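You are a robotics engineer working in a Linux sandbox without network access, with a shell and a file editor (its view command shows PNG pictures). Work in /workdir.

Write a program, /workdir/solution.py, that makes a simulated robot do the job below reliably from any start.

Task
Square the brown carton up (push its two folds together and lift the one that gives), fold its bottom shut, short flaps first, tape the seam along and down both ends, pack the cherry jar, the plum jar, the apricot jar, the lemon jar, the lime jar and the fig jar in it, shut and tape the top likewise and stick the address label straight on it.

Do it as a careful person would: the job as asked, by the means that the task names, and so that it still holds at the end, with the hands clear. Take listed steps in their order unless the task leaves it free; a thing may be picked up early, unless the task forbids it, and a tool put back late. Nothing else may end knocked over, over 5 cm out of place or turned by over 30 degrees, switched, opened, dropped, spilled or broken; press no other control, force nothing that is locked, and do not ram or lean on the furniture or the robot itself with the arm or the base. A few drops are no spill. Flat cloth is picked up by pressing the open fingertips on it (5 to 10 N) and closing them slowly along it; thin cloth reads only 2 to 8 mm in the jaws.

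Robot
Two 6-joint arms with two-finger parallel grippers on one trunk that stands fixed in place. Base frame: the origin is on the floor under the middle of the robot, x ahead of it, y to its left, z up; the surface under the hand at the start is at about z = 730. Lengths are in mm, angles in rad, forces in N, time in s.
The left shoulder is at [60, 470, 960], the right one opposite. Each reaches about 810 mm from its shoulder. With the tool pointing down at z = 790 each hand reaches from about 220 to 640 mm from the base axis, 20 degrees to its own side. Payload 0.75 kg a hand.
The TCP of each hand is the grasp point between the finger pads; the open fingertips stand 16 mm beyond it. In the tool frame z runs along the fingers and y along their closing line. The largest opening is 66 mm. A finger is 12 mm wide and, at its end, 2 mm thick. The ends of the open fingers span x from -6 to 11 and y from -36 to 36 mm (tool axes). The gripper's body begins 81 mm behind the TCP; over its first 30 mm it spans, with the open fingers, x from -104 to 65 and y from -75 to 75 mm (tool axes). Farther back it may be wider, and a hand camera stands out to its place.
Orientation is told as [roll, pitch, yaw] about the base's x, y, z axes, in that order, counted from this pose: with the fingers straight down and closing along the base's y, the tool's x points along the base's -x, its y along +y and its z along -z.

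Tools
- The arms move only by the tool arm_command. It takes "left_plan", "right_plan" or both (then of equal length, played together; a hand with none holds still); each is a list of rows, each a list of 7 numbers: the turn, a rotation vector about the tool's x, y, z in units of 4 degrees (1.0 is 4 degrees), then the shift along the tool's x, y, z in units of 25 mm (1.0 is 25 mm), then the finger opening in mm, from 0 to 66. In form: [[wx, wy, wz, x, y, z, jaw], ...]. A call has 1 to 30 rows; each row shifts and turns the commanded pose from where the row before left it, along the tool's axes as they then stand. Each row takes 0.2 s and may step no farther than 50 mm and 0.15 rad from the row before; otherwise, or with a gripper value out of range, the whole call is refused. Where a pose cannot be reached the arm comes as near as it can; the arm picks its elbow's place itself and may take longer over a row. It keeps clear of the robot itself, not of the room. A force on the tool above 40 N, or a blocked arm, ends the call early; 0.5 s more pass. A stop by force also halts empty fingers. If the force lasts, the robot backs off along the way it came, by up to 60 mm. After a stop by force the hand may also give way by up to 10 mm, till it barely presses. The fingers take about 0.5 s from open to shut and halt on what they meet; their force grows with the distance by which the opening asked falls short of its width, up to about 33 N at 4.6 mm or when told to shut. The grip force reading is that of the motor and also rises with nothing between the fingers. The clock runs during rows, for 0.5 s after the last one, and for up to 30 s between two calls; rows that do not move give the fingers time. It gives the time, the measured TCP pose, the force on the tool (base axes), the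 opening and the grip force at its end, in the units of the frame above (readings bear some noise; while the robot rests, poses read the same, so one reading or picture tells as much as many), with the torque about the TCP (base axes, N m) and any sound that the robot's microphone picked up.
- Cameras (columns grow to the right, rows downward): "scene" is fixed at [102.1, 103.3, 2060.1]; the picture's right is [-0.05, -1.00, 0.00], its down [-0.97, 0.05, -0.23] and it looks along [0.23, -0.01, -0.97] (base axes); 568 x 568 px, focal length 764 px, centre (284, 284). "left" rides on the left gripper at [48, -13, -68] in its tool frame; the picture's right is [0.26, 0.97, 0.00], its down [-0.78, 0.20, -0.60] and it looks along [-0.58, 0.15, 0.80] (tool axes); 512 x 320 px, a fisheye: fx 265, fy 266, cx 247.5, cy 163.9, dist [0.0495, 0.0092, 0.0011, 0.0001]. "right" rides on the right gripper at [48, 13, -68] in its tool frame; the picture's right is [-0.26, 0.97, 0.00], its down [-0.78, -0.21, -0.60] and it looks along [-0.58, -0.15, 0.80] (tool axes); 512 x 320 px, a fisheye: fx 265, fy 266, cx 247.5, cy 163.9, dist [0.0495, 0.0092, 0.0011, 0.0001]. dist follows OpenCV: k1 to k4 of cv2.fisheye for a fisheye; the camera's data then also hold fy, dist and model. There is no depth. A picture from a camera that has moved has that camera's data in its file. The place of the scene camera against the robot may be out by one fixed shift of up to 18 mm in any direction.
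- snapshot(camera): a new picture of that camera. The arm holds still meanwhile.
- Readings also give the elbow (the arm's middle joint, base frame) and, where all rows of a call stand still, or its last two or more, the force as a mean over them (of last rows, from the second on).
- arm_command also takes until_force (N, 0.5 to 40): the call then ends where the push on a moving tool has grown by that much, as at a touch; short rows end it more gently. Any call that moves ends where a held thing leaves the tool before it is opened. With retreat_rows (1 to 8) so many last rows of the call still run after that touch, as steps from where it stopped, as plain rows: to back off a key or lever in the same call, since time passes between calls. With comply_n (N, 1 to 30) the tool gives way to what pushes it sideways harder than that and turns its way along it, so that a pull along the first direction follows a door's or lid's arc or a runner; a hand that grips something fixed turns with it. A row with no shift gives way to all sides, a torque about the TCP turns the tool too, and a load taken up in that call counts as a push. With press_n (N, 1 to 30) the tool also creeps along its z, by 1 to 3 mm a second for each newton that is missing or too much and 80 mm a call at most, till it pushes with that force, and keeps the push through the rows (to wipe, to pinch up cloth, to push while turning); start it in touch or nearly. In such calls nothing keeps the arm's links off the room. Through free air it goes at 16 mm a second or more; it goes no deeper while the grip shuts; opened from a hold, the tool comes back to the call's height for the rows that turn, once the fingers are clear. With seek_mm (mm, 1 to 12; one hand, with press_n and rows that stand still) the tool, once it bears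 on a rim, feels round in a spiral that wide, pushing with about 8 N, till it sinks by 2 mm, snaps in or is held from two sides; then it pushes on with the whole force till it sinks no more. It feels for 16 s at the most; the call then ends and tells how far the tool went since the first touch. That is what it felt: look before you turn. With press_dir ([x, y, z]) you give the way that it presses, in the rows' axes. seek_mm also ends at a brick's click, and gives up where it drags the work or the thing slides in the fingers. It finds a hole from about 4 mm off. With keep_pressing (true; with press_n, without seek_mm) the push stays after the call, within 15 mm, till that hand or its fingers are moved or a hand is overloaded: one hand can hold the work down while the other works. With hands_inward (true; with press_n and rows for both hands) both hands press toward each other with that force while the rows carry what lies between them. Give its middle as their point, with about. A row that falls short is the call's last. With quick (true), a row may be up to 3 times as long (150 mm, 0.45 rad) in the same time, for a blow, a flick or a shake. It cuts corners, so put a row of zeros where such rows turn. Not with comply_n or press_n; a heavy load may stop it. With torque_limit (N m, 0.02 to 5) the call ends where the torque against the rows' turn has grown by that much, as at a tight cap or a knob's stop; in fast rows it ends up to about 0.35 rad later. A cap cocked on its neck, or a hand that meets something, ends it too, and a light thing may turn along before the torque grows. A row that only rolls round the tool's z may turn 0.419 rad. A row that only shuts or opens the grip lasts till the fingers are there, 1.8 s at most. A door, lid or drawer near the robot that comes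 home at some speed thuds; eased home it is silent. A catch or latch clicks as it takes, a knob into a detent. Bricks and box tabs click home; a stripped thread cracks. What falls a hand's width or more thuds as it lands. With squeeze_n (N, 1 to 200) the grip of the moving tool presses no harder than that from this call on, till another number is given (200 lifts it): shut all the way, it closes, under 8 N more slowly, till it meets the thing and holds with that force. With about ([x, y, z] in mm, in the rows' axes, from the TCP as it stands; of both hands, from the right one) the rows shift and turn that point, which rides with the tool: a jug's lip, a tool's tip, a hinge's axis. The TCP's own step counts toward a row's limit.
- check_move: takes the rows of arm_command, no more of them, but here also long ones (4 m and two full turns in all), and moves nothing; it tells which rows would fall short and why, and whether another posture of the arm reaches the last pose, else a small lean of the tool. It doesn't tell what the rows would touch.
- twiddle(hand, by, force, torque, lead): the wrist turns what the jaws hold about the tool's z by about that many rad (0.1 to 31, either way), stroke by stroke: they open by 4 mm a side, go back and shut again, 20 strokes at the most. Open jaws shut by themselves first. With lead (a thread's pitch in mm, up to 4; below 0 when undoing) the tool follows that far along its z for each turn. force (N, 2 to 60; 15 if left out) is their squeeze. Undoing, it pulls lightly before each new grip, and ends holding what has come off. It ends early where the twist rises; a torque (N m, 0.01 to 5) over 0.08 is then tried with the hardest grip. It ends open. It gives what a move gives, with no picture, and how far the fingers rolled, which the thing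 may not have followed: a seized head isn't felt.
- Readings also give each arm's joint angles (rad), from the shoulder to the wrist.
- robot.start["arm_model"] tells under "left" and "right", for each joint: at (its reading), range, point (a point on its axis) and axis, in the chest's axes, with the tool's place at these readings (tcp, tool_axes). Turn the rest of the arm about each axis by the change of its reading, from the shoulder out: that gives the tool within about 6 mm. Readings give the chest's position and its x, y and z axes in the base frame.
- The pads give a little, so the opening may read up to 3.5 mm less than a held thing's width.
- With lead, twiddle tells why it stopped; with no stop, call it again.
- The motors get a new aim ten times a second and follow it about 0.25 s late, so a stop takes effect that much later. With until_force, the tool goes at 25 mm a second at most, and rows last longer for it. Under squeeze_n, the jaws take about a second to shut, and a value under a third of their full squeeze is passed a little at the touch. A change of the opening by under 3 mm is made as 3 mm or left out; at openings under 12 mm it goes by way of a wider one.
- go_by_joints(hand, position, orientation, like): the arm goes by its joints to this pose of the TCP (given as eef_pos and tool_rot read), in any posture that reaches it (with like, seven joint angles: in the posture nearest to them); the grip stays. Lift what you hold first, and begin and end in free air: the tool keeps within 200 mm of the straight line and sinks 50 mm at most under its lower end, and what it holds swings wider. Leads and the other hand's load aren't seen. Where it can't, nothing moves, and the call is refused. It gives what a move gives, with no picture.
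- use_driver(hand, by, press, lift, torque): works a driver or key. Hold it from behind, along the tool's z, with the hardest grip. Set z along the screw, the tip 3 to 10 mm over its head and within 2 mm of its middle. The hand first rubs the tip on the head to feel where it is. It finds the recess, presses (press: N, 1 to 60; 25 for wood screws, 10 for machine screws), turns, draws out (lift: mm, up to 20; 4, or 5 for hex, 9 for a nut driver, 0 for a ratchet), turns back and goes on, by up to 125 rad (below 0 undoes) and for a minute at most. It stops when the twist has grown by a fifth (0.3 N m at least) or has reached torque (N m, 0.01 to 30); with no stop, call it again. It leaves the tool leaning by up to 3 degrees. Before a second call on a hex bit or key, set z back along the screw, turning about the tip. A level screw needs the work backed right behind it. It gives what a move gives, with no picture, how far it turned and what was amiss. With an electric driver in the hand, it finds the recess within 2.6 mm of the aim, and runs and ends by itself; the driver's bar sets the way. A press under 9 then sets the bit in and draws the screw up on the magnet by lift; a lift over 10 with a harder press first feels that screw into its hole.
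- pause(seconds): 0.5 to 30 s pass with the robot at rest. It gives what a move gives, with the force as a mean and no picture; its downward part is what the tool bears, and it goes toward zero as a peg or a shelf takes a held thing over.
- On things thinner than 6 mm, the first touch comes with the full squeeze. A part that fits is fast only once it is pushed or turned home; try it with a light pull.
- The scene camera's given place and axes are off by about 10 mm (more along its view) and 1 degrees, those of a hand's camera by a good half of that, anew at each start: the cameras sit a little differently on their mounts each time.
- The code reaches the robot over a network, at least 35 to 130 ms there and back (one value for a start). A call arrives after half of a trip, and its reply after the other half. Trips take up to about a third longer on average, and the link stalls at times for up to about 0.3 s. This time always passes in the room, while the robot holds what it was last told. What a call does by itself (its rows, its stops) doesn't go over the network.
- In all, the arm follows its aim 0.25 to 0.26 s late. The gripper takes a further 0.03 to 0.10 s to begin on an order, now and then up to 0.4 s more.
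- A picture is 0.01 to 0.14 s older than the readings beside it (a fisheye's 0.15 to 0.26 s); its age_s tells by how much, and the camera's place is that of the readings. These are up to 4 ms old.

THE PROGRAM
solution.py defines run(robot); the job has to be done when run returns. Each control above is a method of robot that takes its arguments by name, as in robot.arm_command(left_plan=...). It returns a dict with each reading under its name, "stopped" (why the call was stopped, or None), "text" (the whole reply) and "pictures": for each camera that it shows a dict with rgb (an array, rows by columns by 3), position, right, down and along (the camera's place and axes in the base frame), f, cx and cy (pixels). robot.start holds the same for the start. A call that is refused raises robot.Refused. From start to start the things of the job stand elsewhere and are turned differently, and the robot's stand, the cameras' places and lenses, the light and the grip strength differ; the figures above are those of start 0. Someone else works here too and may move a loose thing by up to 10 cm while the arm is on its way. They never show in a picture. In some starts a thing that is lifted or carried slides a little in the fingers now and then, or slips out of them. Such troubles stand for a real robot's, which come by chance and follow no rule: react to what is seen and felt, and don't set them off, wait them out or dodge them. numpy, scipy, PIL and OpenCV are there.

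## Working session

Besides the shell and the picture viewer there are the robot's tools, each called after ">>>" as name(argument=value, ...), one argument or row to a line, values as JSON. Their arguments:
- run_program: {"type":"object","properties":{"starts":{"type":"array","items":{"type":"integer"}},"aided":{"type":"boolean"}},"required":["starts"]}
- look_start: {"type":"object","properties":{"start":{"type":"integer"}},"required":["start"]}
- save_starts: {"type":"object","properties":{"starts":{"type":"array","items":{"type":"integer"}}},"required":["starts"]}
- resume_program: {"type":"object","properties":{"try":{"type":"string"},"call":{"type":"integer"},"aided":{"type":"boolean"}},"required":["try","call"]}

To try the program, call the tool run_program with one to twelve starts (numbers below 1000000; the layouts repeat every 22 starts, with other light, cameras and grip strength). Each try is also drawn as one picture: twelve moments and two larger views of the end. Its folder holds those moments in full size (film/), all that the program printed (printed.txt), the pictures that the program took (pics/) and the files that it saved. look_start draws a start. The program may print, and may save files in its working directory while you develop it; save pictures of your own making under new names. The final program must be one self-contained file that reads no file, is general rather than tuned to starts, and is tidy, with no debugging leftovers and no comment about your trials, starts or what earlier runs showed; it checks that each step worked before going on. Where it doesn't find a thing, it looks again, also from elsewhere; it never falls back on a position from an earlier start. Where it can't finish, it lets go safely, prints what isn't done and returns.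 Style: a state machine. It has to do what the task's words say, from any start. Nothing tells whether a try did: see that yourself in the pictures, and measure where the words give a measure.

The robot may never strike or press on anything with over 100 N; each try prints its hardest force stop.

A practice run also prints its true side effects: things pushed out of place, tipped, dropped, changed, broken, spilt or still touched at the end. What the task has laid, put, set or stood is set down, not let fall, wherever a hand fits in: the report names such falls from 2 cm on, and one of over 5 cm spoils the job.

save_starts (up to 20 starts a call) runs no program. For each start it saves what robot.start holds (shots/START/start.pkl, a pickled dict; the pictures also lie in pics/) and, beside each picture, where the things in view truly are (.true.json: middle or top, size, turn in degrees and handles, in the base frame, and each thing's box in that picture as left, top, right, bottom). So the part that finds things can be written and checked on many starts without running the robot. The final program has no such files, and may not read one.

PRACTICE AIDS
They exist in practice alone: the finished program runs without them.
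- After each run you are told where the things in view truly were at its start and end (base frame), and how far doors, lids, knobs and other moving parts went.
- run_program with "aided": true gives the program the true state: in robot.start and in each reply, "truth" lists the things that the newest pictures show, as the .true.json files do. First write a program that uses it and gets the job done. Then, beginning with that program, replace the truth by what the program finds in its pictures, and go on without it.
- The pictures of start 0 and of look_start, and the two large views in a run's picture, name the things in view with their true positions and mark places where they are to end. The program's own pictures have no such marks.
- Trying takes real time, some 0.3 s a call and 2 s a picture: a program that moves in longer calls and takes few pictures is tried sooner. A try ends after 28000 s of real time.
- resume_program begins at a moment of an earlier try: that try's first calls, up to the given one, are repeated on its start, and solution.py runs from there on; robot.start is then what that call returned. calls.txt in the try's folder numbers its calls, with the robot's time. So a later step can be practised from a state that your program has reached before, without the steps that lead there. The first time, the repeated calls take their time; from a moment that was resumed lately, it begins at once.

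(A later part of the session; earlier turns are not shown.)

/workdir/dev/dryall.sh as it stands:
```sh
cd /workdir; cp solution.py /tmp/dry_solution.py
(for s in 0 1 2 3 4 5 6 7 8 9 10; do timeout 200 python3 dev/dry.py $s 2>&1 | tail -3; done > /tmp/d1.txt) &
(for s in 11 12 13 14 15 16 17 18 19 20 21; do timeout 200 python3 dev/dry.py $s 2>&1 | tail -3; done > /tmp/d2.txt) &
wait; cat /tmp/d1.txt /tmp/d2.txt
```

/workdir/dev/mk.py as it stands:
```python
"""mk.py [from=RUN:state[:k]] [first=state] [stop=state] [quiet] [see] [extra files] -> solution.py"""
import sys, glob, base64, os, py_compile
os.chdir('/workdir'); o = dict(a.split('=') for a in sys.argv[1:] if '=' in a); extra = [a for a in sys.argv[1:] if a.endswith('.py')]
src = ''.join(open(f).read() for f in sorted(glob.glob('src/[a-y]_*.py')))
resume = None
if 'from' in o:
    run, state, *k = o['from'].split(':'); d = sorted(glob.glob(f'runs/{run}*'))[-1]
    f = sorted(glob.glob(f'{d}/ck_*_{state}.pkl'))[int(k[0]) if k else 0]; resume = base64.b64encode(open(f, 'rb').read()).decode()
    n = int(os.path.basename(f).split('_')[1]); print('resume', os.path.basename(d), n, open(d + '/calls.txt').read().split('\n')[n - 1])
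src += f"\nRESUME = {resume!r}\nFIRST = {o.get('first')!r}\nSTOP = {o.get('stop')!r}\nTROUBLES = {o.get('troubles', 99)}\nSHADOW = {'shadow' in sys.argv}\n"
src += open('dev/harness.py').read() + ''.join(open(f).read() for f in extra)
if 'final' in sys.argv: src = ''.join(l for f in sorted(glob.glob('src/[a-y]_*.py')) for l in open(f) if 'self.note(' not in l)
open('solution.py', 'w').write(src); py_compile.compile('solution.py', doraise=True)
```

```bash
cd /workdir; cat src/d_carton.py src/e_gun.py; cat >> dev/dry_stubs.py <<'EOF'
def fit_carton(pictures, guess, hinges, clutter): return guess, 1.0
EOF
python3 dev/mk.py troubles=0; cp solution.py /tmp/dry_solution.py; timeout 200 python3 dev/dry.py 0 v 2>&1 | tail -40
```

```text
# ---------------------------------------------------------------- the carton

LONG, SHORT, DEEP, FLAP, CARD = 210.0, 150.0, 112.0, 75.0, 3.0
SHORT_FLAPS, LONG_FLAPS = (0, 2), (1, 3)
BOTTOM_UP, UPRIGHT = TABLE + FLAP + DEEP, TABLE + CARD + DEEP  # the height of the upper rim


class Lying:
    """The carton flat or on its side. Its frame is on the table under the lower long wall, x toward its top end."""

    parts, strides, hinges = (), np.diag([4.0, 4, 1.5, 3]), [3]

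    def __init__(self, x, y, yaw, opening):
        self.values, self.opening = vec(x, y, yaw, opening), opening
        self.T = pose([x, y, TABLE], turn(Z, yaw))
        self.slope = vec(0, -cos(opening), sin(opening)) * SHORT
        self.middle = self.T @ pose(self.slope / 2)

    def changed(self, values):
        return Lying(*values)

    def bent(self, hinge):
        """The values with other openings and the same middle."""
        return [vec(*apply(self.middle, cos(a) * SHORT / 2 * Y)[:2], self.values[2], a) for a in (2, *range(10, 111, 8))]

    def plates(self, eye):
        """The corners of each wall with its two flaps, in the order in which they cover each other."""
        along, slant = vec(DEEP / 2 + FLAP, 0, 0), turn(X, -self.opening)
        lower, upper = (CORNERS * (along + (0, 105, 1.6)) + lift for lift in (1.6 * Z, self.slope + 3.6 * Z + 1.6 * unit(self.slope)))
        ends = [(CORNERS * (along + (-4, 75, 1.6))) @ slant.T + self.slope / 2 + 3 * Z + side * (105 + 1.6 * sin(self.opening)) * Y
                for side in (-1, 1)]
        ends = ends if apply(inv(self.middle), eye) @ slant[:, 2] > 0 else ends[::-1]
        return [apply(self.T, plate) for plate in (lower, *ends, upper)]

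    def block(self):
        return Block(self.middle, [DEEP / 2 + FLAP, (LONG + abs(self.slope[1])) / 2, self.slope[2] / 2 + 8])


class Standing:
    """The carton on one end. Its frame is in the middle of the upper rim, x along the long walls.

    The upper flaps are numbered from +x round to the left; their angles count inward from upright.
    """

    strides, hinges = np.vstack([np.diag([4.0, 4, 2, 2, 5, 5, 5, 5]), [0, 0, 2, -2, 0, 0, 0, 0]]), [5, 7, 4, 6]

    def __init__(self, x, y, yaw, skew, *flaps, rim, slack=0.0):
        self.values, self.yaw, self.skew, self.flaps, self.rim = vec(x, y, yaw, skew, *flaps), yaw, skew, vec(*flaps), rim
        self.T, self.slack = pose([x, y, rim], turn(Z, yaw)), slack
        self.u, self.v, self.upright = self.T[:3, 0], self.T[:3, 1], rim == UPRIGHT

    def flap(self, i, angle=None):
        """A flap's frame: in the middle of its hinge, y out of its outer face and z toward its edge."""
        sign = 1 if i < 2 else -1
        if i in SHORT_FLAPS:
            place, outward = vec(sign * 106, 0, -4), sign * level(self.skew)
        else:
            place, outward = sign * 76 * level(90 + self.skew), sign * Y
        return self.T @ pose(place, aim(Z, outward) @ turn(X, self.flaps[i] if angle is None else angle))

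    def changed(self, values):
        return Standing(*values, rim=self.rim)

    def bent(self, hinge):
        """The values with one flap at other angles."""
        return [np.where(np.arange(8) == hinge, a, self.values) for a in range(-66, 91, 6)]

    def plates(self, eye):
        """The corners of the floor, if there is one yet, of each wall and of each upper flap, in the order in which they cover each other."""
        height, shear = (self.rim - TABLE) / 2, np.array([X, level(90 + self.skew), Z])
        floor = [CORNERS * (105, 75, 1) - (2 * height - 5) * Z] * self.upright
        walls = [CORNERS * half + middle for sign in (1, -1) for half, middle in
                 (((1.6, 76, height - 2), (106.5 * sign, 0, -height - 2)), ((106, 1.6, height), (0, 76.5 * sign, -height)))]
        walls.sort(key=lambda wall: (apply(inv(self.T), eye) - wall.mean(0))[:2] @ unit(wall.mean(0)[:2]))
        frames = [self.flap(i) for i in range(4)]
        order = sorted(range(4), key=lambda i: (apply(inv(frames[i]), eye)[1] > 0, i % 2, -np.linalg.norm(frames[i][:3, 3] - eye)))
        flaps = [apply(frames[i], CORNERS * ((71, 102)[i % 2], 1.6, FLAP / 2) + FLAP / 2 * Z) for i in order]
        return [apply(self.T, plate @ shear) for plate in floor + walls] + flaps

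    def folded(self, angles):
        return Standing(*self.values[:4], *[angles.get(i, a) for i, a in enumerate(self.flaps)], rim=self.rim)

    def moved(self, place, slack=0.0):
        return Standing(*place, 0, *self.flaps, rim=self.rim, slack=slack)

    def stands_at(self, place, mm, deg):
        return np.linalg.norm(self.values[:2] - place[:2]) < mm and abs(self.yaw - place[2]) < deg

    def block(self):
        out = FLAP * np.sin(np.radians(np.clip(-self.flaps, 0, 90)))
        top = self.rim + FLAP * max(map(cos, self.flaps))
        return Block(shifted(self.T, ((top + TABLE) / 2 - self.rim) * Z),
                     [108 + out[::2].max(), 78 + out[1::2].max(), (top - TABLE) / 2])

    @cached_property
    def parts(self):
        """Blocks that cover the walls and the upper flaps, with so many mm of slack."""
        body = Block(shifted(self.T, (TABLE - self.rim) / 2 * Z), [108, 78, (self.rim - TABLE) / 2], self.slack)
        return [body] + [Block(self.flap(i) @ pose(FLAP / 2 * Z), [(SHORT, LONG)[i % 2] / 2, 2, FLAP / 2], self.slack) for i in range(4)]


def middle_of(carton):
    return np.vstack(carton.plates(Z)).mean(0)


class CartonFit:
    """How well cartons near a guess fit the brown shape and its edges in some pictures, at so many mm to a pixel.

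    What the clutter covers, a list of convex solids, tells nothing.
    """

    def __init__(self, pictures, guess, scale, clutter):
        reach = np.linalg.norm(np.vstack(guess.plates(Z)) - middle_of(guess), axis=1).max() + 20 * scale - 10
        self.guess, self.views = guess, [View(picture, middle_of(guess), reach, scale) for picture in pictures]
        self.browns = [is_brown(view.colours) * (view.shown & (view.draw(clutter) == 0)) for view in self.views]

    def drawings(self, values):
        carton = self.guess.changed(values)
        return [view.draw(carton.plates(view.origin)) for view in self.views]

    def score(self, values):
        doubt = np.abs(values - self.guess.values) / np.abs(self.guess.strides).max(0)
        return sum(view.area_support(image > 0, brown) + 4 * view.edge_support(image)
                   for view, brown, image in zip(self.views, self.browns, self.drawings(values))) - 60 * np.sqrt(doubt).sum() * len(self.views)

    def agreement(self, values):
        """The share of the brown shape that agrees with the carton's outline."""
        wrong = right = 0
        for brown, image in zip(self.browns, self.drawings(values)):
            rim = (cv2.dilate(image, np.ones((21, 21))) > 0) & (image == 0)
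            wrong += np.sum((image > 0) & (brown < -0.5)) + np.sum(rim & (brown > 0.5))
            right += np.sum((image > 0) & (brown > 0))
        return (right - wrong) / max(right, 1)

    def climb(self, values, hinges, sizes):
        """Better values near these; of the hinges only those listed may bend."""
        fixed = [hinge for hinge in self.guess.hinges if hinge not in hinges]
        return climb(self.score, values, [stride for stride in self.guess.strides if not stride[fixed].any()], sizes)


def fit_carton(pictures, guess, hinges, clutter=()):
    """The carton near a guess that best fits the pictures, with some hinges free to be at any angle; and how well it agrees."""
    values = CartonFit(pictures, guess, 4.0, clutter).climb(guess.values, (), (4, 2, 1, 0.5))
    fit = CartonFit(pictures, guess.changed(values), 1.6, clutter)
    values = fit.climb(values, (), (0.5, 0.25))
    for hinge in hinges:
        values = max([values, *guess.changed(values).bent(hinge)], key=fit.score)
    values = fit.climb(values, guess.hinges if hinges else (), (0.5, 0.25, 0.25, 0.12))
    return guess.changed(values), fit.agreement(values)


def spot_carton(pictures, guess):
    """The guess, moved to the largest patch that the pictures agree to be brown, and turned to fit it."""
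    views = [plan_view(picture, (100, -400), (800, 700), middle_of(guess)[2], 8.0) for picture in pictures]
    brown = sum(shown * (is_brown(colours) > 0) for colours, shown, _ in views) / (sum(shown for _, shown, _ in views) + 0.5)
    brown = cv2.GaussianBlur(np.float32(brown), (0, 0), 10, borderType=cv2.BORDER_CONSTANT)
    place, values = views[0][2][np.unravel_index(brown.argmax(), brown.shape)], guess.values.copy()
    values[:2] += (place - middle_of(guess))[:2]
    pictures = sorted(pictures, key=lambda picture: -picture.shows(picture.project(place + 150 * CIRCLE)).sum())[:3]
    fit = CartonFit(pictures, guess.changed(values), 6.0, ())
    turned = [fit.climb(values + a * np.eye(len(values))[2], (), (4, 2, 1)) for a in range(-45, 46, 15)]
    return guess.changed(max(turned, key=fit.score))


# ---------------------------------------------------------------- the tape gun
# Its frame is in the roller's middle: x away from the handle, y to the side of the roll, z along the roller.


def gun_grip(droop):
    """The gun's pose in the tool's axes when it hangs so far from square to the fingers."""
    return pose(-4 * Z, turn(Y, -droop) @ turn(X, 180)) @ pose([182, -32, 0])


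GUN_GRASP = inv(gun_grip(35))  # slanted, so that the gun's weight can turn it but little before its handle meets the hand
GUN_BALLS = np.array([[0, 0, 0, 28], [-20, 25, 0, 28], [-106, 58, 0, 58], [-200, 32, 0, 20], [-280, 32, 0, 20]], float)


def gun_load(grip):
    return np.column_stack([apply(grip, GUN_BALLS[:, :3]), GUN_BALLS[:, 3]])


GRIP_YIELD = 2.5  # degrees for each N m
SIDE_YIELD, LOW_SAG = 4.0, 4.0  # the loaded arm leaves the roller so far to its side, and so much lower on the upright carton's near end
BY_WALL, ON_TOP = 120.5, 14.5  # the roller's middle when it touches an end wall or the top
# The stages of taping: the roller's place along the seam and its height, the gun's slant, and the force on the roller.
# The roller would stick at the carton's edges, so at each of them it leaves the carton and lands anew.
ROLLER_WAY = {'to near end': [(-160, 40, 95, 0, 0), (-129, -50, 95, 0, 0)],
              'near end': [(-BY_WALL, -50, 95, -12, 0), (-BY_WALL, -27, 95, -12, 0), (-BY_WALL, -8, 95, -12, 0)],
              'to top': [(-126, 4, 95, 0, 0), (-126, 16, 95, 0, 0), (-116, 30, 92, 0, 0), (-95, 24, 92, 0, 0)],
              'first half': [(-95, ON_TOP, 92, 0, 1), (-93, ON_TOP, 92, 0, 7), (-70, ON_TOP, 92, 0, 9), (-10, ON_TOP, 86, 0, 10)],
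              'second half': [(50, ON_TOP, 83, 0, 11), (102, ON_TOP, 80, 0, 11)],
              'to far end': [(112, 24, 76, 0, 0), (128, 20, 62, 0, 0), (132, 4, 46, 0, 0), (128, -6, 36, 0, 0)],
              'far end': [(BY_WALL, -7, 36, 12, 0), (BY_WALL, -28, 36, 12, 0), (BY_WALL, -50, 36, 12, 0)],
              'cut': [(BY_WALL, -50, 56, 12, 0), (BY_WALL, -50, 62, 12, 0)],
              'away': [(142, -42, 56, 0, 0), (140, 35, 60, 0, 0)]}

HANDLE = ((CORNERS * (58, 4, 9))[:, None] + 7 * BALL).reshape(-1, 3) + (-228, 32, 0)
ROLL_MIDDLE = vec(-104.5, 60.5, 0)
ROLL_FACE = ROLL_MIDDLE + 55 * CIRCLE + 23.7 * Z
ROLL = np.vstack([ROLL_FACE, ROLL_FACE * (1, 1, -1)])
GUN_LEVEL = TABLE + 29


def gun_edges(view, gun, reach):
    """Points on the gun's outlines, their outward directions, how many pixels farther out an edge lies, and how clear it is."""
    red, green, _ = np.moveaxis(view.colours, -1, 0)
    tints, redness = np.dstack([np.sqrt(view.colours), warmth(view.colours)]), np.minimum((red - green) / (red + green + 0.03), 0.3)
    offsets, beside_handle, found = np.linspace(-reach, reach, 4 * reach + 1), view.draw([apply(gun, HANDLE)]) == 0, []
    for solid, image, free in ((ROLL, tints, beside_handle), (ROLL_FACE, tints, beside_handle), (HANDLE, redness, True)):
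        points, outward = view.outline(apply(gun, solid))
        pixels = view.project(points)[:, None] + outward[:, None] * offsets[:, None]
        seen = sample(np.uint8(view.shown & free), pixels, cv2.BORDER_CONSTANT).all(1)
        slope = np.linalg.norm(np.gradient(np.atleast_3d(sample(image, pixels)), axis=1), axis=-1)
        slope = cv2.GaussianBlur(slope, (5, 3), 1.0) * np.exp(-0.5 * (offsets / reach) ** 2)
        found.append([part[seen] for part in (points, outward, offsets[slope.argmax(1)], np.minimum(slope.max(1) / 0.01, 1))])
    return map(np.concatenate, zip(*found))


def trace_gun(view, guess, doubt):
    """Fit the gun's outlines near a guess that may be off by so many mm and degrees about its grip.

    Gives its pose and the share of the outlines that lies on edges.
    """
    grip, x = pose(GUN_GRASP[:3, 3]), np.zeros(6)

    def placed(values):
        return guess @ grip @ pose(values[:3] * doubt[:3], spin(np.radians(values[3:] * doubt[3:]))) @ inv(grip)

    for reach in (20, 12, 8, 5, 4, 3):
        points, outward, miss, clear = gun_edges(view, placed(x), reach)
        moved = [view.project(apply(placed(x + way / 100) @ inv(placed(x)), points)) for way in np.eye(6)]
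        slopes, step = np.column_stack([100 * ((pixels - view.project(points)) * outward).sum(1) for pixels in moved]), np.zeros(6)
        for width in np.maximum(reach / 4 * 0.8 ** np.arange(12), 1):
            weight = clear / (1 + ((miss - slopes @ step) / width) ** 2) ** 2 / width ** 2 / 10
            step = np.linalg.solve(slopes.T * weight @ slopes + np.eye(6), slopes.T * weight @ miss - x)
        x = x + step
    return placed(x), np.sum(clear * (np.abs(miss - slopes @ step) < 1.5)) / max(len(miss), 40)


def held_gun(picture, hand, last):
    """The gun's pose in the axes of the hand whose own picture shows it, or None. It is likely to be near its last one."""
    view = View(picture, apply(hand @ last, [-175, 32, 16]), 75, 0.4)
    guesses = [last] + [shifted(gun_grip(droop), off * X) for droop in (35, 42, 49, 56) for off in (0, 9)]
    fits = [trace_gun(view, hand @ guess, vec(6, 2, 5, 1, 8, 3)) for guess in guesses]
    gun, share = max(fits, key=lambda fit: fit[1] - 0.008 * apart(fit[0], hand @ last)[1])
    return inv(hand) @ gun if share > 0.68 else None


def spot_gun(picture):
    """The pose of the gun where it lies on the table, or None: an orange ring with a red middle, and a red handle."""
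    step = 4.0
    colours, shown, points = plan_view(picture, (150, -300), (800, 900), GUN_LEVEL + 20, step)
    red, green, blue = np.moveaxis(colours, -1, 0)
    hue, warm = (green - blue) / (np.abs(red - blue) + 0.01), shown & (warmth(colours) > 0.2)
    is_red, is_orange = (np.float32(warm & mask) for mask in (hue < 0.22, (hue > 0.26) & (hue < 0.8)))
    radius = step * np.hypot(*np.mgrid[-14:15, -14:15])
    hub, ring = (mask / np.float32(mask.sum()) for mask in (radius < 35, (radius > 41) & (radius < 54)))
    score = np.minimum(cv2.filter2D(is_red, -1, hub), cv2.filter2D(is_orange, -1, ring))
    middle, line = points[np.unravel_index(score.argmax(), score.shape)], np.linspace((-290, 32, 0), (-170, 32, 0), 20)
    poses = [pose(middle - 20 * Z, turn(Z, yaw)) @ pose(-ROLL_MIDDLE) for yaw in range(0, 360, 3)]
    reds = sample(cv2.blur(is_red, (5, 5)), np.array([(apply(T, line) - points[0, 0])[:, 1::-1] / step for T in poses])).mean(1)
    if score.max() < 0.45 or reds.max() < 0.4:
        return None
    guess = poses[reds.argmax()]
    gun, share = trace_gun(View(picture, apply(guess, [-170, 45, 0]), 170, 0.9), guess, vec(10, 10, 2, 0.3, 0.3, 4))
    return gun if share > 0.5 else None
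The carton is packed, taped and labelled.
survey       left=0.25 room=69 right=0.40 arms=63 t=32
make_room    right=0.34 room=55 arms=337 t=69
slide        left=0.20 room=40 right=0.18 arms=137 t=86
square       left=0.33 room=-20 right=0.30 arms=90 t=124
stand        left=0.27 room=9 arms=116 t=146 right=0.60
crease       left=0.27 room=60 arms=183 t=179 right=0.60
fold_short   left=0.22 room=38 right=0.18 arms=64 t=797
fold_long    right=0.38 room=44 arms=123 t=250 left=0.36
fold_last    right=0.38 room=66 arms=164 t=279 left=0.36
press_long   left=0.36 room=69 right=0.28 arms=17 t=891
fetch_gun    left=0.22 room=24 arms=512 t=910
aim_gun      left=0.25 room=34 arms=162 t=922
hold_shut    right=0.19 room=77 arms=99 t=931
tape         left=0.51 room=77 arms=56 t=994 right=0.20
return_gun   left=0.22 room=24 arms=423 t=1012
check_tape   left=0.25 room=35 right=0.41 arms=160 t=1023
flip         left=0.20 room=-0 arms=154 t=492 right=0.12
draw_near    left=0.36 room=69 arms=135 t=508 right=0.60
spread       left=0.25 room=31 right=0.34 arms=34 t=554
pack         right=0.18 room=39 arms=85 t=770 left=0.20
raise_long   left=0.36 room=47 arms=109 t=818 right=0.60
fold_over    right=0.60 room=20 arms=26 t=867 left=0.36
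fetch_label  left=0.25 room=31 right=0.40 arms=93 t=1044
lay_label    right=0.32 room=76 arms=28 t=1069 left=0.30
smooth_label right=0.52 room=99 arms=52 t=1093 left=0.30
check_label  left=0.36 room=69 right=0.60 arms=43 t=1098
start 0: check_label t=1098 jar moves 10 slides 1 cpu 8 {'square': (-20, 90)}
```

```bash
cd /workdir; time sh dev/dryall.sh 2>&1 | grep -v "packed, taped"
```

```text
start 0: check_label t=1098 jar moves 10 slides 1 cpu 8 {'square': (-20, 90)}
start 1: check_label t=1123 jar moves 11 slides 1 cpu 8 {'square': (-20, 90)}
start 2: check_label t=1059 jar moves 8 slides 1 cpu 7 {'square': (-20, 90)}
start 3: check_label t=1118 jar moves 10 slides 2 cpu 8 {'square': (-20, 90)}
start 4: check_label t=1097 jar moves 9 slides 1 cpu 8 {'square': (-20, 90)}
start 5: check_label t=1125 jar moves 10 slides 1 cpu 8 {'square': (-20, 90)}
start 6: check_label t=1156 jar moves 12 slides 1 cpu 9 {'square': (-20, 90)}
start 7: check_label t=1070 jar moves 8 slides 1 cpu 7 {'square': (-20, 90)}
start 8: check_label t=1108 jar moves 10 slides 1 cpu 8 {'square': (-20, 90)}
start 9: check_label t=1104 jar moves 10 slides 1 cpu 8 {'square': (-20, 90)}
start 10: check_label t=1135 jar moves 10 slides 1 cpu 9 {'square': (-20, 90)}
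start 11: check_label t=1097 jar moves 10 slides 1 cpu 8 {'square': (-20, 90)}
start 12: check_label t=1089 jar moves 9 slides 1 cpu 8 {'square': (-20, 90)}
start 13: check_label t=1109 jar moves 10 slides 1 cpu 8 {'square': (-20, 90)}
start 14: check_label t=1151 jar moves 11 slides 2 cpu 9 {'square': (-20, 90)}
start 15: check_label t=1127 jar moves 11 slides 1 cpu 8 {'square': (-20, 90)}
start 16: check_label t=1110 jar moves 10 slides 1 cpu 9 {'square': (-20, 90)}
start 17: check_label t=1106 jar moves 10 slides 1 cpu 8 {'square': (-20, 90)}
start 18: check_label t=1110 jar moves 10 slides 1 cpu 8 {'square': (-20, 90)}
start 19: check_label t=1098 jar moves 10 slides 1 cpu 9 {'square': (-20, 90)}
start 20: check_label t=1134 jar moves 11 slides 1 cpu 8 {'square': (-20, 90)}
start 21: check_label t=1207 jar moves 13 slides 2 cpu 21 {'square': (-20, 90)}
real	1m49.786s
user	3m18.366s
sys	0m1.031s
```

```bash
cd /workdir; python3 dev/mk.py troubles=6
```

```text
(no output)
```

>>> run_program(
  starts=[66,69,70,73,75,77,79,80,82,84,86,87],
  aided=true,
)

```text
start 66: the program ran to its end; ended at 1415 s after 886 calls; force stops 0; side effects: none; picture: runs/101_start66/film.png
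truly, at the start (base frame, mm): cherry jar middle [352.0, -91.0, 753.0], turned 42.0 degrees; brown carton inside top [357.0, 255.0, 808.0], turned -90.0 degrees; plum jar middle [296.0, -181.0, 753.0], turned 144.0 degrees; apricot jar middle [512.0, -121.0, 753.0], turned -179.0 degrees; lemon jar middle [577.0, 97.0, 753.0], turned -28.0 degrees; lime jar middle [504.0, -38.0, 753.0], turned -81.0 degrees; fig jar middle [438.0, -191.0, 753.0], turned 176.0 degrees; address label middle [624.0, -114.0, 805.0], turned -76.0 degrees; brown carton back bottom flap middle [312.0, 105.0, 741.0], turned to 0.0 degrees (shut 90.0, open 0.0); brown carton front bottom flap middle [313.0, 255.0, 732.0], turned to 0.0 degrees (shut 90.0, open 0.0); brown carton left bottom flap middle [317.0, 285.0, 738.0], turned to 0.0 degrees (shut 90.0, open 0.0); brown carton right bottom flap middle [316.0, 75.0, 734.0], turned to -0.0 degrees (shut 90.0, open 0.0); brown carton back wall middle [406.0, 105.0, 741.0], turned to 178.0 degrees (shut 90.0, open 0.0); brown carton right wall middle [406.0, 75.0, 734.0], turned to 2.0 degrees (shut 90.0, open 0.0); brown carton left wall middle [407.0, 285.0, 738.0], turned to 2.0 degrees (shut 90.0, open 0.0); growing cup middle [295.0, -335.0, 752.0], turned -90.0 degrees
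truly, at the end (base frame, mm): brown carton middle [289.0, 25.0, 787.0], turned 30.0 degrees; plum jar middle [335.0, -68.0, 756.0], turned 49.0 degrees; fig jar middle [285.0, -101.0, 760.0], turned -137.0 degrees; address label middle [624.0, -114.0, 805.0], turned -76.0 degrees; brown carton back top flap middle [379.0, -130.0, 871.0], turned to -42.7 degrees (shut 90.0, open 0.0); growing cup middle [295.0, -335.0, 752.0], turned -90.0 degrees; chives name plate middle [280.0, -435.0, 754.0], turned -90.0 degrees; growing cup middle [385.0, -335.0, 752.0], turned -90.0 degrees; brown carton left top flap middle [266.0, -77.0, 852.0], turned to 70.5 degrees (shut 90.0, open 0.0); thyme name plate middle [280.0, -510.0, 754.0], turned -90.0 degrees; label rack middle [280.0, -510.0, 738.0], turned -90.0 degrees; growing cup middle [475.0, -335.0, 752.0], turned -90.0 degrees; brown carton left wall middle [235.0, -95.0, 787.0], turned to 89.7 degrees (shut 90.0, open 0.0); brown carton front top flap middle [291.0, 22.0, 881.0], turned to 5.2 degrees (shut 90.0, open 0.0); brown carton back wall middle [366.0, -108.0, 787.0], turned to 90.3 degrees (shut 90.0, open 0.0); basil name plate middle [280.0, -585.0, 754.0], turned -90.0 degrees
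truly, parts that move: brown carton back bottom flap turns from 90 (shut) to 0 (open) degrees: 0 at the start, -10.8 to 90.3 on the way, 90 at the end; brown carton front bottom flap turns from 90 (shut) to 0 (open) degrees: 0 at the start, -3.2 to 90.4 on the way, 89.9 at the end; brown carton left bottom flap turns from 90 (shut) to 0 (open) degrees: 0 at the start, -0.1 to 138.1 on the way, 89.7 at the end; brown carton right bottom flap turns from 90 (shut) to 0 (open) degrees: -0 at the start, -0.1 to 131.5 on the way, 89.7 at the end; brown carton back wall turns from 90 (shut) to 0 (open) degrees: 178 at the start, 45 to 178 on the way, 90.3 at the end; brown carton right wall turns from 90 (shut) to 0 (open) degrees: 2 at the start, 2 to 135 on the way, 89.7 at the end; brown carton left wall turns from 90 (shut) to 0 (open) degrees: 2 at the start, 2 to 135 on the way, 89.7 at the end; brown carton left top flap turns from 90 (shut) to 0 (open) degrees: 0 at the start, -88.4 to 122.5 on the way, 70.5 at the end
square: the carton does not give
Stopped at 'raise_long'. Not done: tape the top, stick the label on

start 69: the program ran to its end; ended at 1317 s after 811 calls; force stops 0; side effects: none; picture: runs/101_start69/film.png
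truly, at the start (base frame, mm): cherry jar middle [279.0, 0.0, 753.0], turned -156.0 degrees; brown carton inside top [398.0, 341.0, 808.0], turned -103.0 degrees; plum jar middle [320.0, -181.0, 753.0], turned 152.0 degrees; apricot jar middle [592.0, 182.0, 753.0], turned 25.0 degrees; lemon jar middle [371.0, -8.0, 753.0], turned 23.0 degrees; lime jar middle [478.0, 18.0, 753.0], turned -12.0 degrees; fig jar middle [509.0, -189.0, 753.0], turned 67.0 degrees; address label middle [626.0, -113.0, 805.0], turned -71.0 degrees; brown carton back bottom flap middle [322.0, 205.0, 741.0], turned to 0.0 degrees (shut 90.0, open 0.0); brown carton back wall middle [413.0, 184.0, 741.0], turned to 178.0 degrees (shut 90.0, open 0.0); brown carton right bottom flap middle [319.0, 174.0, 734.0], turned to -0.0 degrees (shut 90.0, open 0.0); brown carton right wall middle [406.0, 154.0, 734.0], turned to 2.0 degrees (shut 90.0, open 0.0); brown carton front bottom flap middle [355.0, 351.0, 732.0], turned to 0.0 degrees (shut 90.0, open 0.0); growing cup middle [385.0, -285.0, 752.0], turned -90.0 degrees; growing cup middle [295.0, -285.0, 752.0], turned -90.0 degrees; brown carton back top flap middle [505.0, 163.0, 741.0], turned to 0.0 degrees (shut 90.0, open 0.0)
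truly, at the end (base frame, mm): brown carton middle [310.0, 106.0, 787.0], turned 39.0 degrees; address label middle [379.0, 17.0, 845.0], turned -51.0 degrees; chives name plate middle [280.0, -385.0, 754.0], turned -90.0 degrees; growing cup middle [295.0, -285.0, 752.0], turned -90.0 degrees; thyme name plate middle [280.0, -460.0, 754.0], turned -90.0 degrees; growing cup middle [385.0, -285.0, 752.0], turned -90.0 degrees; label rack middle [280.0, -460.0, 738.0], turned -90.0 degrees; brown carton front top flap middle [334.0, 76.0, 843.0], turned to 90.2 degrees (shut 90.0, open 0.0); basil name plate middle [280.0, -535.0, 754.0], turned -90.0 degrees; brown carton right top flap middle [412.0, 89.0, 839.0], turned to 89.9 degrees (shut 90.0, open 0.0); planter trough middle [396.0, -490.0, 761.0], turned -90.0 degrees; growing cup middle [475.0, -285.0, 752.0], turned -90.0 degrees; brown carton right wall middle [442.0, 113.0, 787.0], turned to 89.4 degrees (shut 90.0, open 0.0); dipstick middle [280.0, -625.0, 770.0], turned -90.0 degrees; brown carton left top flap middle [305.0, 4.0, 839.0], turned to 89.9 degrees (shut 90.0, open 0.0); brown carton back top flap middle [383.0, 17.0, 843.0], turned to 90.2 degrees (shut 90.0, open 0.0)
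truly, parts that move: brown carton back bottom flap turns from 90 (shut) to 0 (open) degrees: 0 at the start, -6.2 to 90.3 on the way, 90 at the end; brown carton back wall turns from 90 (shut) to 0 (open) degrees: 178 at the start, 45 to 178 on the way, 90.6 at the end; brown carton right bottom flap turns from 90 (shut) to 0 (open) degrees: -0 at the start, -0 to 136.5 on the way, 89.7 at the end; brown carton right wall turns from 90 (shut) to 0 (open) degrees: 2 at the start, 2 to 135 on the way, 89.4 at the end; brown carton front bottom flap turns from 90 (shut) to 0 (open) degrees: 0 at the start, -1.5 to 90.4 on the way, 90 at the end; brown carton back top flap turns from 90 (shut) to 0 (open) degrees: 0 at the start, -81.1 to 90.3 on the way, 90.2 at the end; brown carton left bottom flap turns from 90 (shut) to 0 (open) degrees: 0 at the start, 0 to 138 on the way, 89.7 at the end; brown carton left wall turns from 90 (shut) to 0 (open) degrees: 2 at the start, 2 to 135 on the way, 89.4 at the end
The carton is packed, taped and labelled.

start 70: the program ran to its end; ended at 1307 s after 812 calls; force stops 0; side effects: none; picture: runs/101_start70/film.png
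truly, at the start (base frame, mm): cherry jar middle [581.0, 57.0, 753.0], turned 38.0 degrees; brown carton inside top [388.0, 233.0, 808.0], turned -102.0 degrees; plum jar middle [317.0, -96.0, 753.0], turned 159.0 degrees; apricot jar middle [421.0, -97.0, 753.0], turned -144.0 degrees; lemon jar middle [261.0, -246.0, 753.0], turned -76.0 degrees; lime jar middle [342.0, -216.0, 753.0], turned -108.0 degrees; fig jar middle [519.0, -154.0, 753.0], turned 15.0 degrees; address label middle [647.0, -99.0, 805.0], turned -96.0 degrees; growing cup middle [295.0, -335.0, 752.0], turned -90.0 degrees; growing cup middle [385.0, -335.0, 752.0], turned -90.0 degrees; brown carton right wall middle [399.0, 46.0, 734.0], turned to 2.0 degrees (shut 90.0, open 0.0); brown carton back bottom flap middle [313.0, 95.0, 741.0], turned to 0.0 degrees (shut 90.0, open 0.0); brown carton right bottom flap middle [311.0, 65.0, 734.0], turned to -0.0 degrees (shut 90.0, open 0.0); brown carton back wall middle [405.0, 76.0, 741.0], turned to 178.0 degrees (shut 90.0, open 0.0); brown carton right top flap middle [487.0, 27.0, 734.0], turned to -0.0 degrees (shut 90.0, open 0.0); growing cup middle [475.0, -335.0, 752.0], turned -90.0 degrees
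truly, at the end (base frame, mm): brown carton middle [312.0, 93.0, 787.0], turned 37.0 degrees; address label middle [375.0, 4.0, 845.0], turned -51.0 degrees; growing cup middle [295.0, -335.0, 752.0], turned -90.0 degrees; chives name plate middle [280.0, -435.0, 754.0], turned -90.0 degrees; growing cup middle [385.0, -335.0, 752.0], turned -90.0 degrees; thyme name plate middle [280.0, -510.0, 754.0], turned -90.0 degrees; brown carton front top flap middle [336.0, 63.0, 843.0], turned to 90.2 degrees (shut 90.0, open 0.0); label rack middle [280.0, -510.0, 738.0], turned -90.0 degrees; growing cup middle [475.0, -335.0, 752.0], turned -90.0 degrees; brown carton right top flap middle [414.0, 74.0, 839.0], turned to 90.0 degrees (shut 90.0, open 0.0); basil name plate middle [280.0, -585.0, 754.0], turned -90.0 degrees; planter trough middle [396.0, -540.0, 761.0], turned -90.0 degrees; brown carton left top flap middle [305.0, -10.0, 839.0], turned to 90.0 degrees (shut 90.0, open 0.0); brown carton right wall middle [444.0, 97.0, 787.0], turned to 89.8 degrees (shut 90.0, open 0.0); brown carton left wall middle [274.0, -33.0, 787.0], turned to 89.8 degrees (shut 90.0, open 0.0); brown carton back top flap middle [383.0, 1.0, 843.0], turned to 90.3 degrees (shut 90.0, open 0.0)
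truly, parts that move: brown carton right wall turns from 90 (shut) to 0 (open) degrees: 2 at the start, 2 to 135 on the way, 89.8 at the end; brown carton back bottom flap turns from 90 (shut) to 0 (open) degrees: 0 at the start, -9.3 to 90.3 on the way, 90 at the end; brown carton right bottom flap turns from 90 (shut) to 0 (open) degrees: -0 at the start, -1.6 to 136.4 on the way, 89.7 at the end; brown carton back wall turns from 90 (shut) to 0 (open) degrees: 178 at the start, 45 to 178 on the way, 90.2 at the end; brown carton right top flap turns from 90 (shut) to 0 (open) degrees: -0 at the start, -84.2 to 136.3 on the way, 90 at the end; brown carton left bottom flap turns from 90 (shut) to 0 (open) degrees: 0 at the start, 0 to 138.1 on the way, 89.7 at the end; brown carton front bottom flap turns from 90 (shut) to 0 (open) degrees: 0 at the start, -1.5 to 90.4 on the way, 90 at the end; brown carton left wall turns from 90 (shut) to 0 (open) degrees: 2 at the start, 2 to 135 on the way, 89.8 at the end
The carton is packed, taped and labelled.

start 73: the program ran to its end; ended at 433 s after 288 calls; force stops 0; side effects: none; picture: runs/101_start73/film.png
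truly, at the start (base frame, mm): cherry jar middle [342.0, -253.0, 753.0], turned 133.0 degrees; brown carton inside top [338.0, 264.0, 808.0], turned -115.0 degrees; plum jar middle [524.0, -87.0, 753.0], turned -131.0 degrees; apricot jar middle [569.0, 183.0, 753.0], turned 28.0 degrees; lemon jar middle [442.0, -199.0, 753.0], turned -32.0 degrees; lime jar middle [577.0, -4.0, 753.0], turned 88.0 degrees; fig jar middle [388.0, -88.0, 753.0], turned 173.0 degrees; address label middle [629.0, -173.0, 805.0], turned -81.0 degrees; brown carton back wall middle [320.0, 107.0, 741.0], turned to 178.0 degrees (shut 90.0, open 0.0); brown carton back bottom flap middle [235.0, 147.0, 741.0], turned to 0.0 degrees (shut 90.0, open 0.0); brown carton right bottom flap middle [225.0, 118.0, 734.0], turned to -0.0 degrees (shut 90.0, open 0.0); brown carton right wall middle [307.0, 80.0, 734.0], turned to 2.0 degrees (shut 90.0, open 0.0); brown carton right top flap middle [389.0, 42.0, 734.0], turned to -0.0 degrees (shut 90.0, open 0.0); brown carton back top flap middle [405.0, 67.0, 741.0], turned to 0.0 degrees (shut 90.0, open 0.0); growing cup middle [295.0, -335.0, 752.0], turned -90.0 degrees; growing cup middle [385.0, -335.0, 752.0], turned -90.0 degrees
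truly, at the end (base frame, mm): brown carton middle [377.0, 98.0, 861.0], turned -113.0 degrees; cherry jar middle [342.0, -253.0, 753.0], turned 133.0 degrees; brown carton inside top [447.0, 68.0, 911.0], turned -113.0 degrees; plum jar middle [524.0, -87.0, 753.0], turned -131.0 degrees; apricot jar middle [586.0, 183.0, 753.0], turned 34.0 degrees; lemon jar middle [442.0, -199.0, 753.0], turned -32.0 degrees; lime jar middle [619.0, -44.0, 753.0], turned 92.0 degrees; fig jar middle [507.0, -164.0, 753.0], turned 157.0 degrees; address label middle [629.0, -173.0, 805.0], turned -81.0 degrees; brown carton front bottom flap middle [380.0, 97.0, 955.0], turned to 4.3 degrees (shut 90.0, open 0.0); growing cup middle [295.0, -335.0, 752.0], turned -90.0 degrees; chives name plate middle [280.0, -435.0, 754.0], turned -90.0 degrees; growing cup middle [385.0, -335.0, 752.0], turned -90.0 degrees; brown carton left bottom flap middle [476.0, 132.0, 916.0], turned to 86.2 degrees (shut 90.0, open 0.0); brown carton left wall middle [490.0, 167.0, 861.0], turned to 90.8 degrees (shut 90.0, open 0.0); thyme name plate middle [280.0, -510.0, 754.0], turned -90.0 degrees
truly, parts that move: brown carton back wall turns from 90 (shut) to 0 (open) degrees: 178 at the start, 45 to 178 on the way, 89.2 at the end; brown carton back bottom flap turns from 90 (shut) to 0 (open) degrees: 0 at the start, -10.6 to 50.2 on the way, 31 at the end; brown carton right bottom flap turns from 90 (shut) to 0 (open) degrees: -0 at the start, -1.6 to 136.5 on the way, 83.2 at the end; brown carton right wall turns from 90 (shut) to 0 (open) degrees: 2 at the start, 2 to 135 on the way, 90.8 at the end; brown carton right top flap turns from 90 (shut) to 0 (open) degrees: -0 at the start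, -1.4 to 0.1 on the way, -1.3 at the end; brown carton back top flap turns from 90 (shut) to 0 (open) degrees: 0 at the start, 0 to 0 on the way, 0 at the end; brown carton left bottom flap turns from 90 (shut) to 0 (open) degrees: 0 at the start, 0 to 137.8 on the way, 86.2 at the end; brown carton front bottom flap turns from 90 (shut) to 0 (open) degrees: 0 at the start, -3.2 to 24.4 on the way, 4.3 at the end
fold_long: the right hand has no way to work at [460. -52. 994.]
fold_long: the right hand has no way to work at [461. -52. 994.]
fold_long: the right hand cannot reach [446.  -9. 953.]
Stopped at 'fold_last'. Not done: tape the bottom, pack the cherry jar, pack the plum jar, pack the apricot jar, pack the lemon jar, pack the lime jar, pack the fig jar, tape the top, stick the label on

start 75: the program ran to its end; ended at 1382 s after 884 calls; force stops 0; side effects: none; picture: runs/101_start75/film.png
truly, at the start (base frame, mm): cherry jar middle [307.0, -33.0, 753.0], turned -11.0 degrees; brown carton inside top [269.0, 248.0, 808.0], turned -92.0 degrees; plum jar middle [582.0, 7.0, 753.0], turned 52.0 degrees; apricot jar middle [467.0, -52.0, 753.0], turned -68.0 degrees; lemon jar middle [431.0, -196.0, 753.0], turned 116.0 degrees; lime jar middle [571.0, 174.0, 753.0], turned -161.0 degrees; fig jar middle [326.0, -169.0, 753.0], turned -70.0 degrees; address label middle [549.0, -195.0, 805.0], turned -78.0 degrees; brown carton left wall middle [319.0, 276.0, 738.0], turned to 2.0 degrees (shut 90.0, open 0.0); brown carton left top flap middle [409.0, 273.0, 738.0], turned to 0.0 degrees (shut 90.0, open 0.0); brown carton front top flap middle [412.0, 243.0, 732.0], turned to 0.0 degrees (shut 90.0, open 0.0); brown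 carton back wall middle [313.0, 96.0, 741.0], turned to 178.0 degrees (shut 90.0, open 0.0); brown carton back top flap middle [407.0, 93.0, 741.0], turned to 0.0 degrees (shut 90.0, open 0.0); brown carton right wall middle [312.0, 66.0, 734.0], turned to 2.0 degrees (shut 90.0, open 0.0); brown carton left bottom flap middle [229.0, 279.0, 738.0], turned to 0.0 degrees (shut 90.0, open 0.0); brown carton right top flap middle [402.0, 63.0, 734.0], turned to -0.0 degrees (shut 90.0, open 0.0)
truly, at the end (base frame, mm): brown carton middle [320.0, 85.0, 787.0], turned 38.0 degrees; address label middle [382.0, -7.0, 845.0], turned -53.0 degrees; growing cup middle [295.0, -335.0, 752.0], turned -90.0 degrees; chives name plate middle [280.0, -435.0, 754.0], turned -90.0 degrees; growing cup middle [387.0, -332.0, 752.0], turned -90.0 degrees; thyme name plate middle [280.0, -510.0, 754.0], turned -90.0 degrees; brown carton front top flap middle [344.0, 55.0, 843.0], turned to 90.2 degrees (shut 90.0, open 0.0); growing cup middle [475.0, -335.0, 752.0], turned -90.0 degrees; label rack middle [280.0, -510.0, 738.0], turned -90.0 degrees; brown carton right top flap middle [422.0, 67.0, 839.0], turned to 90.0 degrees (shut 90.0, open 0.0); brown carton left top flap middle [314.0, -18.0, 839.0], turned to 90.0 degrees (shut 90.0, open 0.0); basil name plate middle [280.0, -585.0, 754.0], turned -90.0 degrees; planter trough middle [396.0, -540.0, 761.0], turned -90.0 degrees; brown carton left wall middle [285.0, -42.0, 787.0], turned to 89.7 degrees (shut 90.0, open 0.0); brown carton right wall middle [452.0, 91.0, 787.0], turned to 89.7 degrees (shut 90.0, open 0.0); brown carton back top flap middle [392.0, -6.0, 843.0], turned to 90.3 degrees (shut 90.0, open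 0.0)
truly, parts that move: brown carton left wall turns from 90 (shut) to 0 (open) degrees: 2 at the start, 2 to 135 on the way, 89.7 at the end; brown carton left top flap turns from 90 (shut) to 0 (open) degrees: 0 at the start, -86.6 to 135.4 on the way, 90 at the end; brown carton front top flap turns from 90 (shut) to 0 (open) degrees: 0 at the start, -82.8 to 90.4 on the way, 90.2 at the end; brown carton back wall turns from 90 (shut) to 0 (open) degrees: 178 at the start, 45 to 178 on the way, 90.3 at the end; brown carton back top flap turns from 90 (shut) to 0 (open) degrees: 0 at the start, -85.7 to 90.3 on the way, 90.3 at the end; brown carton right wall turns from 90 (shut) to 0 (open) degrees: 2 at the start, 2 to 135 on the way, 89.7 at the end; brown carton left bottom flap turns from 90 (shut) to 0 (open) degrees: 0 at the start, -0.6 to 137.6 on the way, 89.7 at the end; brown carton right top flap turns from 90 (shut) to 0 (open) degrees: -0 at the start, -83.7 to 135.8 on the way, 90 at the end
The carton is packed, taped and labelled.

start 77: the program ran to its end; ended at 1268 s after 821 calls; force stops 0; side effects: none; picture: runs/101_start77/film.png
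truly, at the start (base frame, mm): cherry jar middle [319.0, -229.0, 753.0], turned -160.0 degrees; brown carton inside top [385.0, 246.0, 808.0], turned -107.0 degrees; plum jar middle [434.0, -59.0, 753.0], turned -48.0 degrees; apricot jar middle [450.0, -246.0, 753.0], turned 56.0 degrees; lemon jar middle [351.0, -125.0, 753.0], turned 82.0 degrees; lime jar middle [520.0, -129.0, 753.0], turned 166.0 degrees; fig jar middle [620.0, 127.0, 753.0], turned 95.0 degrees; address label middle [625.0, -188.0, 805.0], turned -87.0 degrees; growing cup middle [435.0, -335.0, 752.0], turned -90.0 degrees; brown carton back wall middle [387.0, 88.0, 741.0], turned to 178.0 degrees (shut 90.0, open 0.0); growing cup middle [345.0, -335.0, 752.0], turned -90.0 degrees; brown carton back bottom flap middle [298.0, 116.0, 741.0], turned to 0.0 degrees (shut 90.0, open 0.0); brown carton right wall middle [378.0, 59.0, 734.0], turned to 2.0 degrees (shut 90.0, open 0.0); growing cup middle [525.0, -335.0, 752.0], turned -90.0 degrees; brown carton left wall middle [441.0, 260.0, 738.0], turned to 2.0 degrees (shut 90.0, open 0.0); brown carton front bottom flap middle [343.0, 259.0, 732.0], turned to 0.0 degrees (shut 90.0, open 0.0)
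truly, at the end (base frame, mm): brown carton middle [314.0, 99.0, 787.0], turned 36.0 degrees; address label middle [376.0, 3.0, 845.0], turned -55.0 degrees; growing cup middle [345.0, -335.0, 752.0], turned -90.0 degrees; chives name plate middle [330.0, -435.0, 754.0], turned -90.0 degrees; growing cup middle [435.0, -335.0, 752.0], turned -90.0 degrees; brown carton front top flap middle [336.0, 68.0, 843.0], turned to 90.2 degrees (shut 90.0, open 0.0); thyme name plate middle [330.0, -510.0, 754.0], turned -90.0 degrees; label rack middle [330.0, -510.0, 738.0], turned -90.0 degrees; brown carton right top flap middle [415.0, 77.0, 839.0], turned to 90.0 degrees (shut 90.0, open 0.0); basil name plate middle [330.0, -585.0, 754.0], turned -90.0 degrees; growing cup middle [525.0, -335.0, 752.0], turned -90.0 degrees; brown carton right wall middle [446.0, 99.0, 787.0], turned to 89.7 degrees (shut 90.0, open 0.0); brown carton left top flap middle [304.0, -3.0, 839.0], turned to 90.0 degrees (shut 90.0, open 0.0); planter trough middle [446.0, -540.0, 761.0], turned -90.0 degrees; brown carton back top flap middle [382.0, 6.0, 843.0], turned to 90.3 degrees (shut 90.0, open 0.0); brown carton left wall middle [273.0, -26.0, 787.0], turned to 89.7 degrees (shut 90.0, open 0.0)
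truly, parts that move: brown carton back wall turns from 90 (shut) to 0 (open) degrees: 178 at the start, 45 to 178 on the way, 90.3 at the end; brown carton back bottom flap turns from 90 (shut) to 0 (open) degrees: 0 at the start, -10.7 to 90.3 on the way, 90 at the end; brown carton right wall turns from 90 (shut) to 0 (open) degrees: 2 at the start, 2 to 91.6 on the way, 89.7 at the end; brown carton left wall turns from 90 (shut) to 0 (open) degrees: 2 at the start, 2 to 135 on the way, 89.7 at the end; brown carton front bottom flap turns from 90 (shut) to 0 (open) degrees: 0 at the start, -1.8 to 90.4 on the way, 90 at the end; brown carton left bottom flap turns from 90 (shut) to 0 (open) degrees: 0 at the start, -0.3 to 138 on the way, 89.7 at the end; brown carton left top flap turns from 90 (shut) to 0 (open) degrees: 0 at the start, -90.1 to 136.3 on the way, 90 at the end; brown carton front top flap turns from 90 (shut) to 0 (open) degrees: 0 at the start, -86.3 to 90.3 on the way, 90.2 at the end
The carton is packed, taped and labelled.

start 79: the program ran to its end; ended at 1375 s after 863 calls; force stops 0; side effects: none; picture: runs/101_start79/film.png
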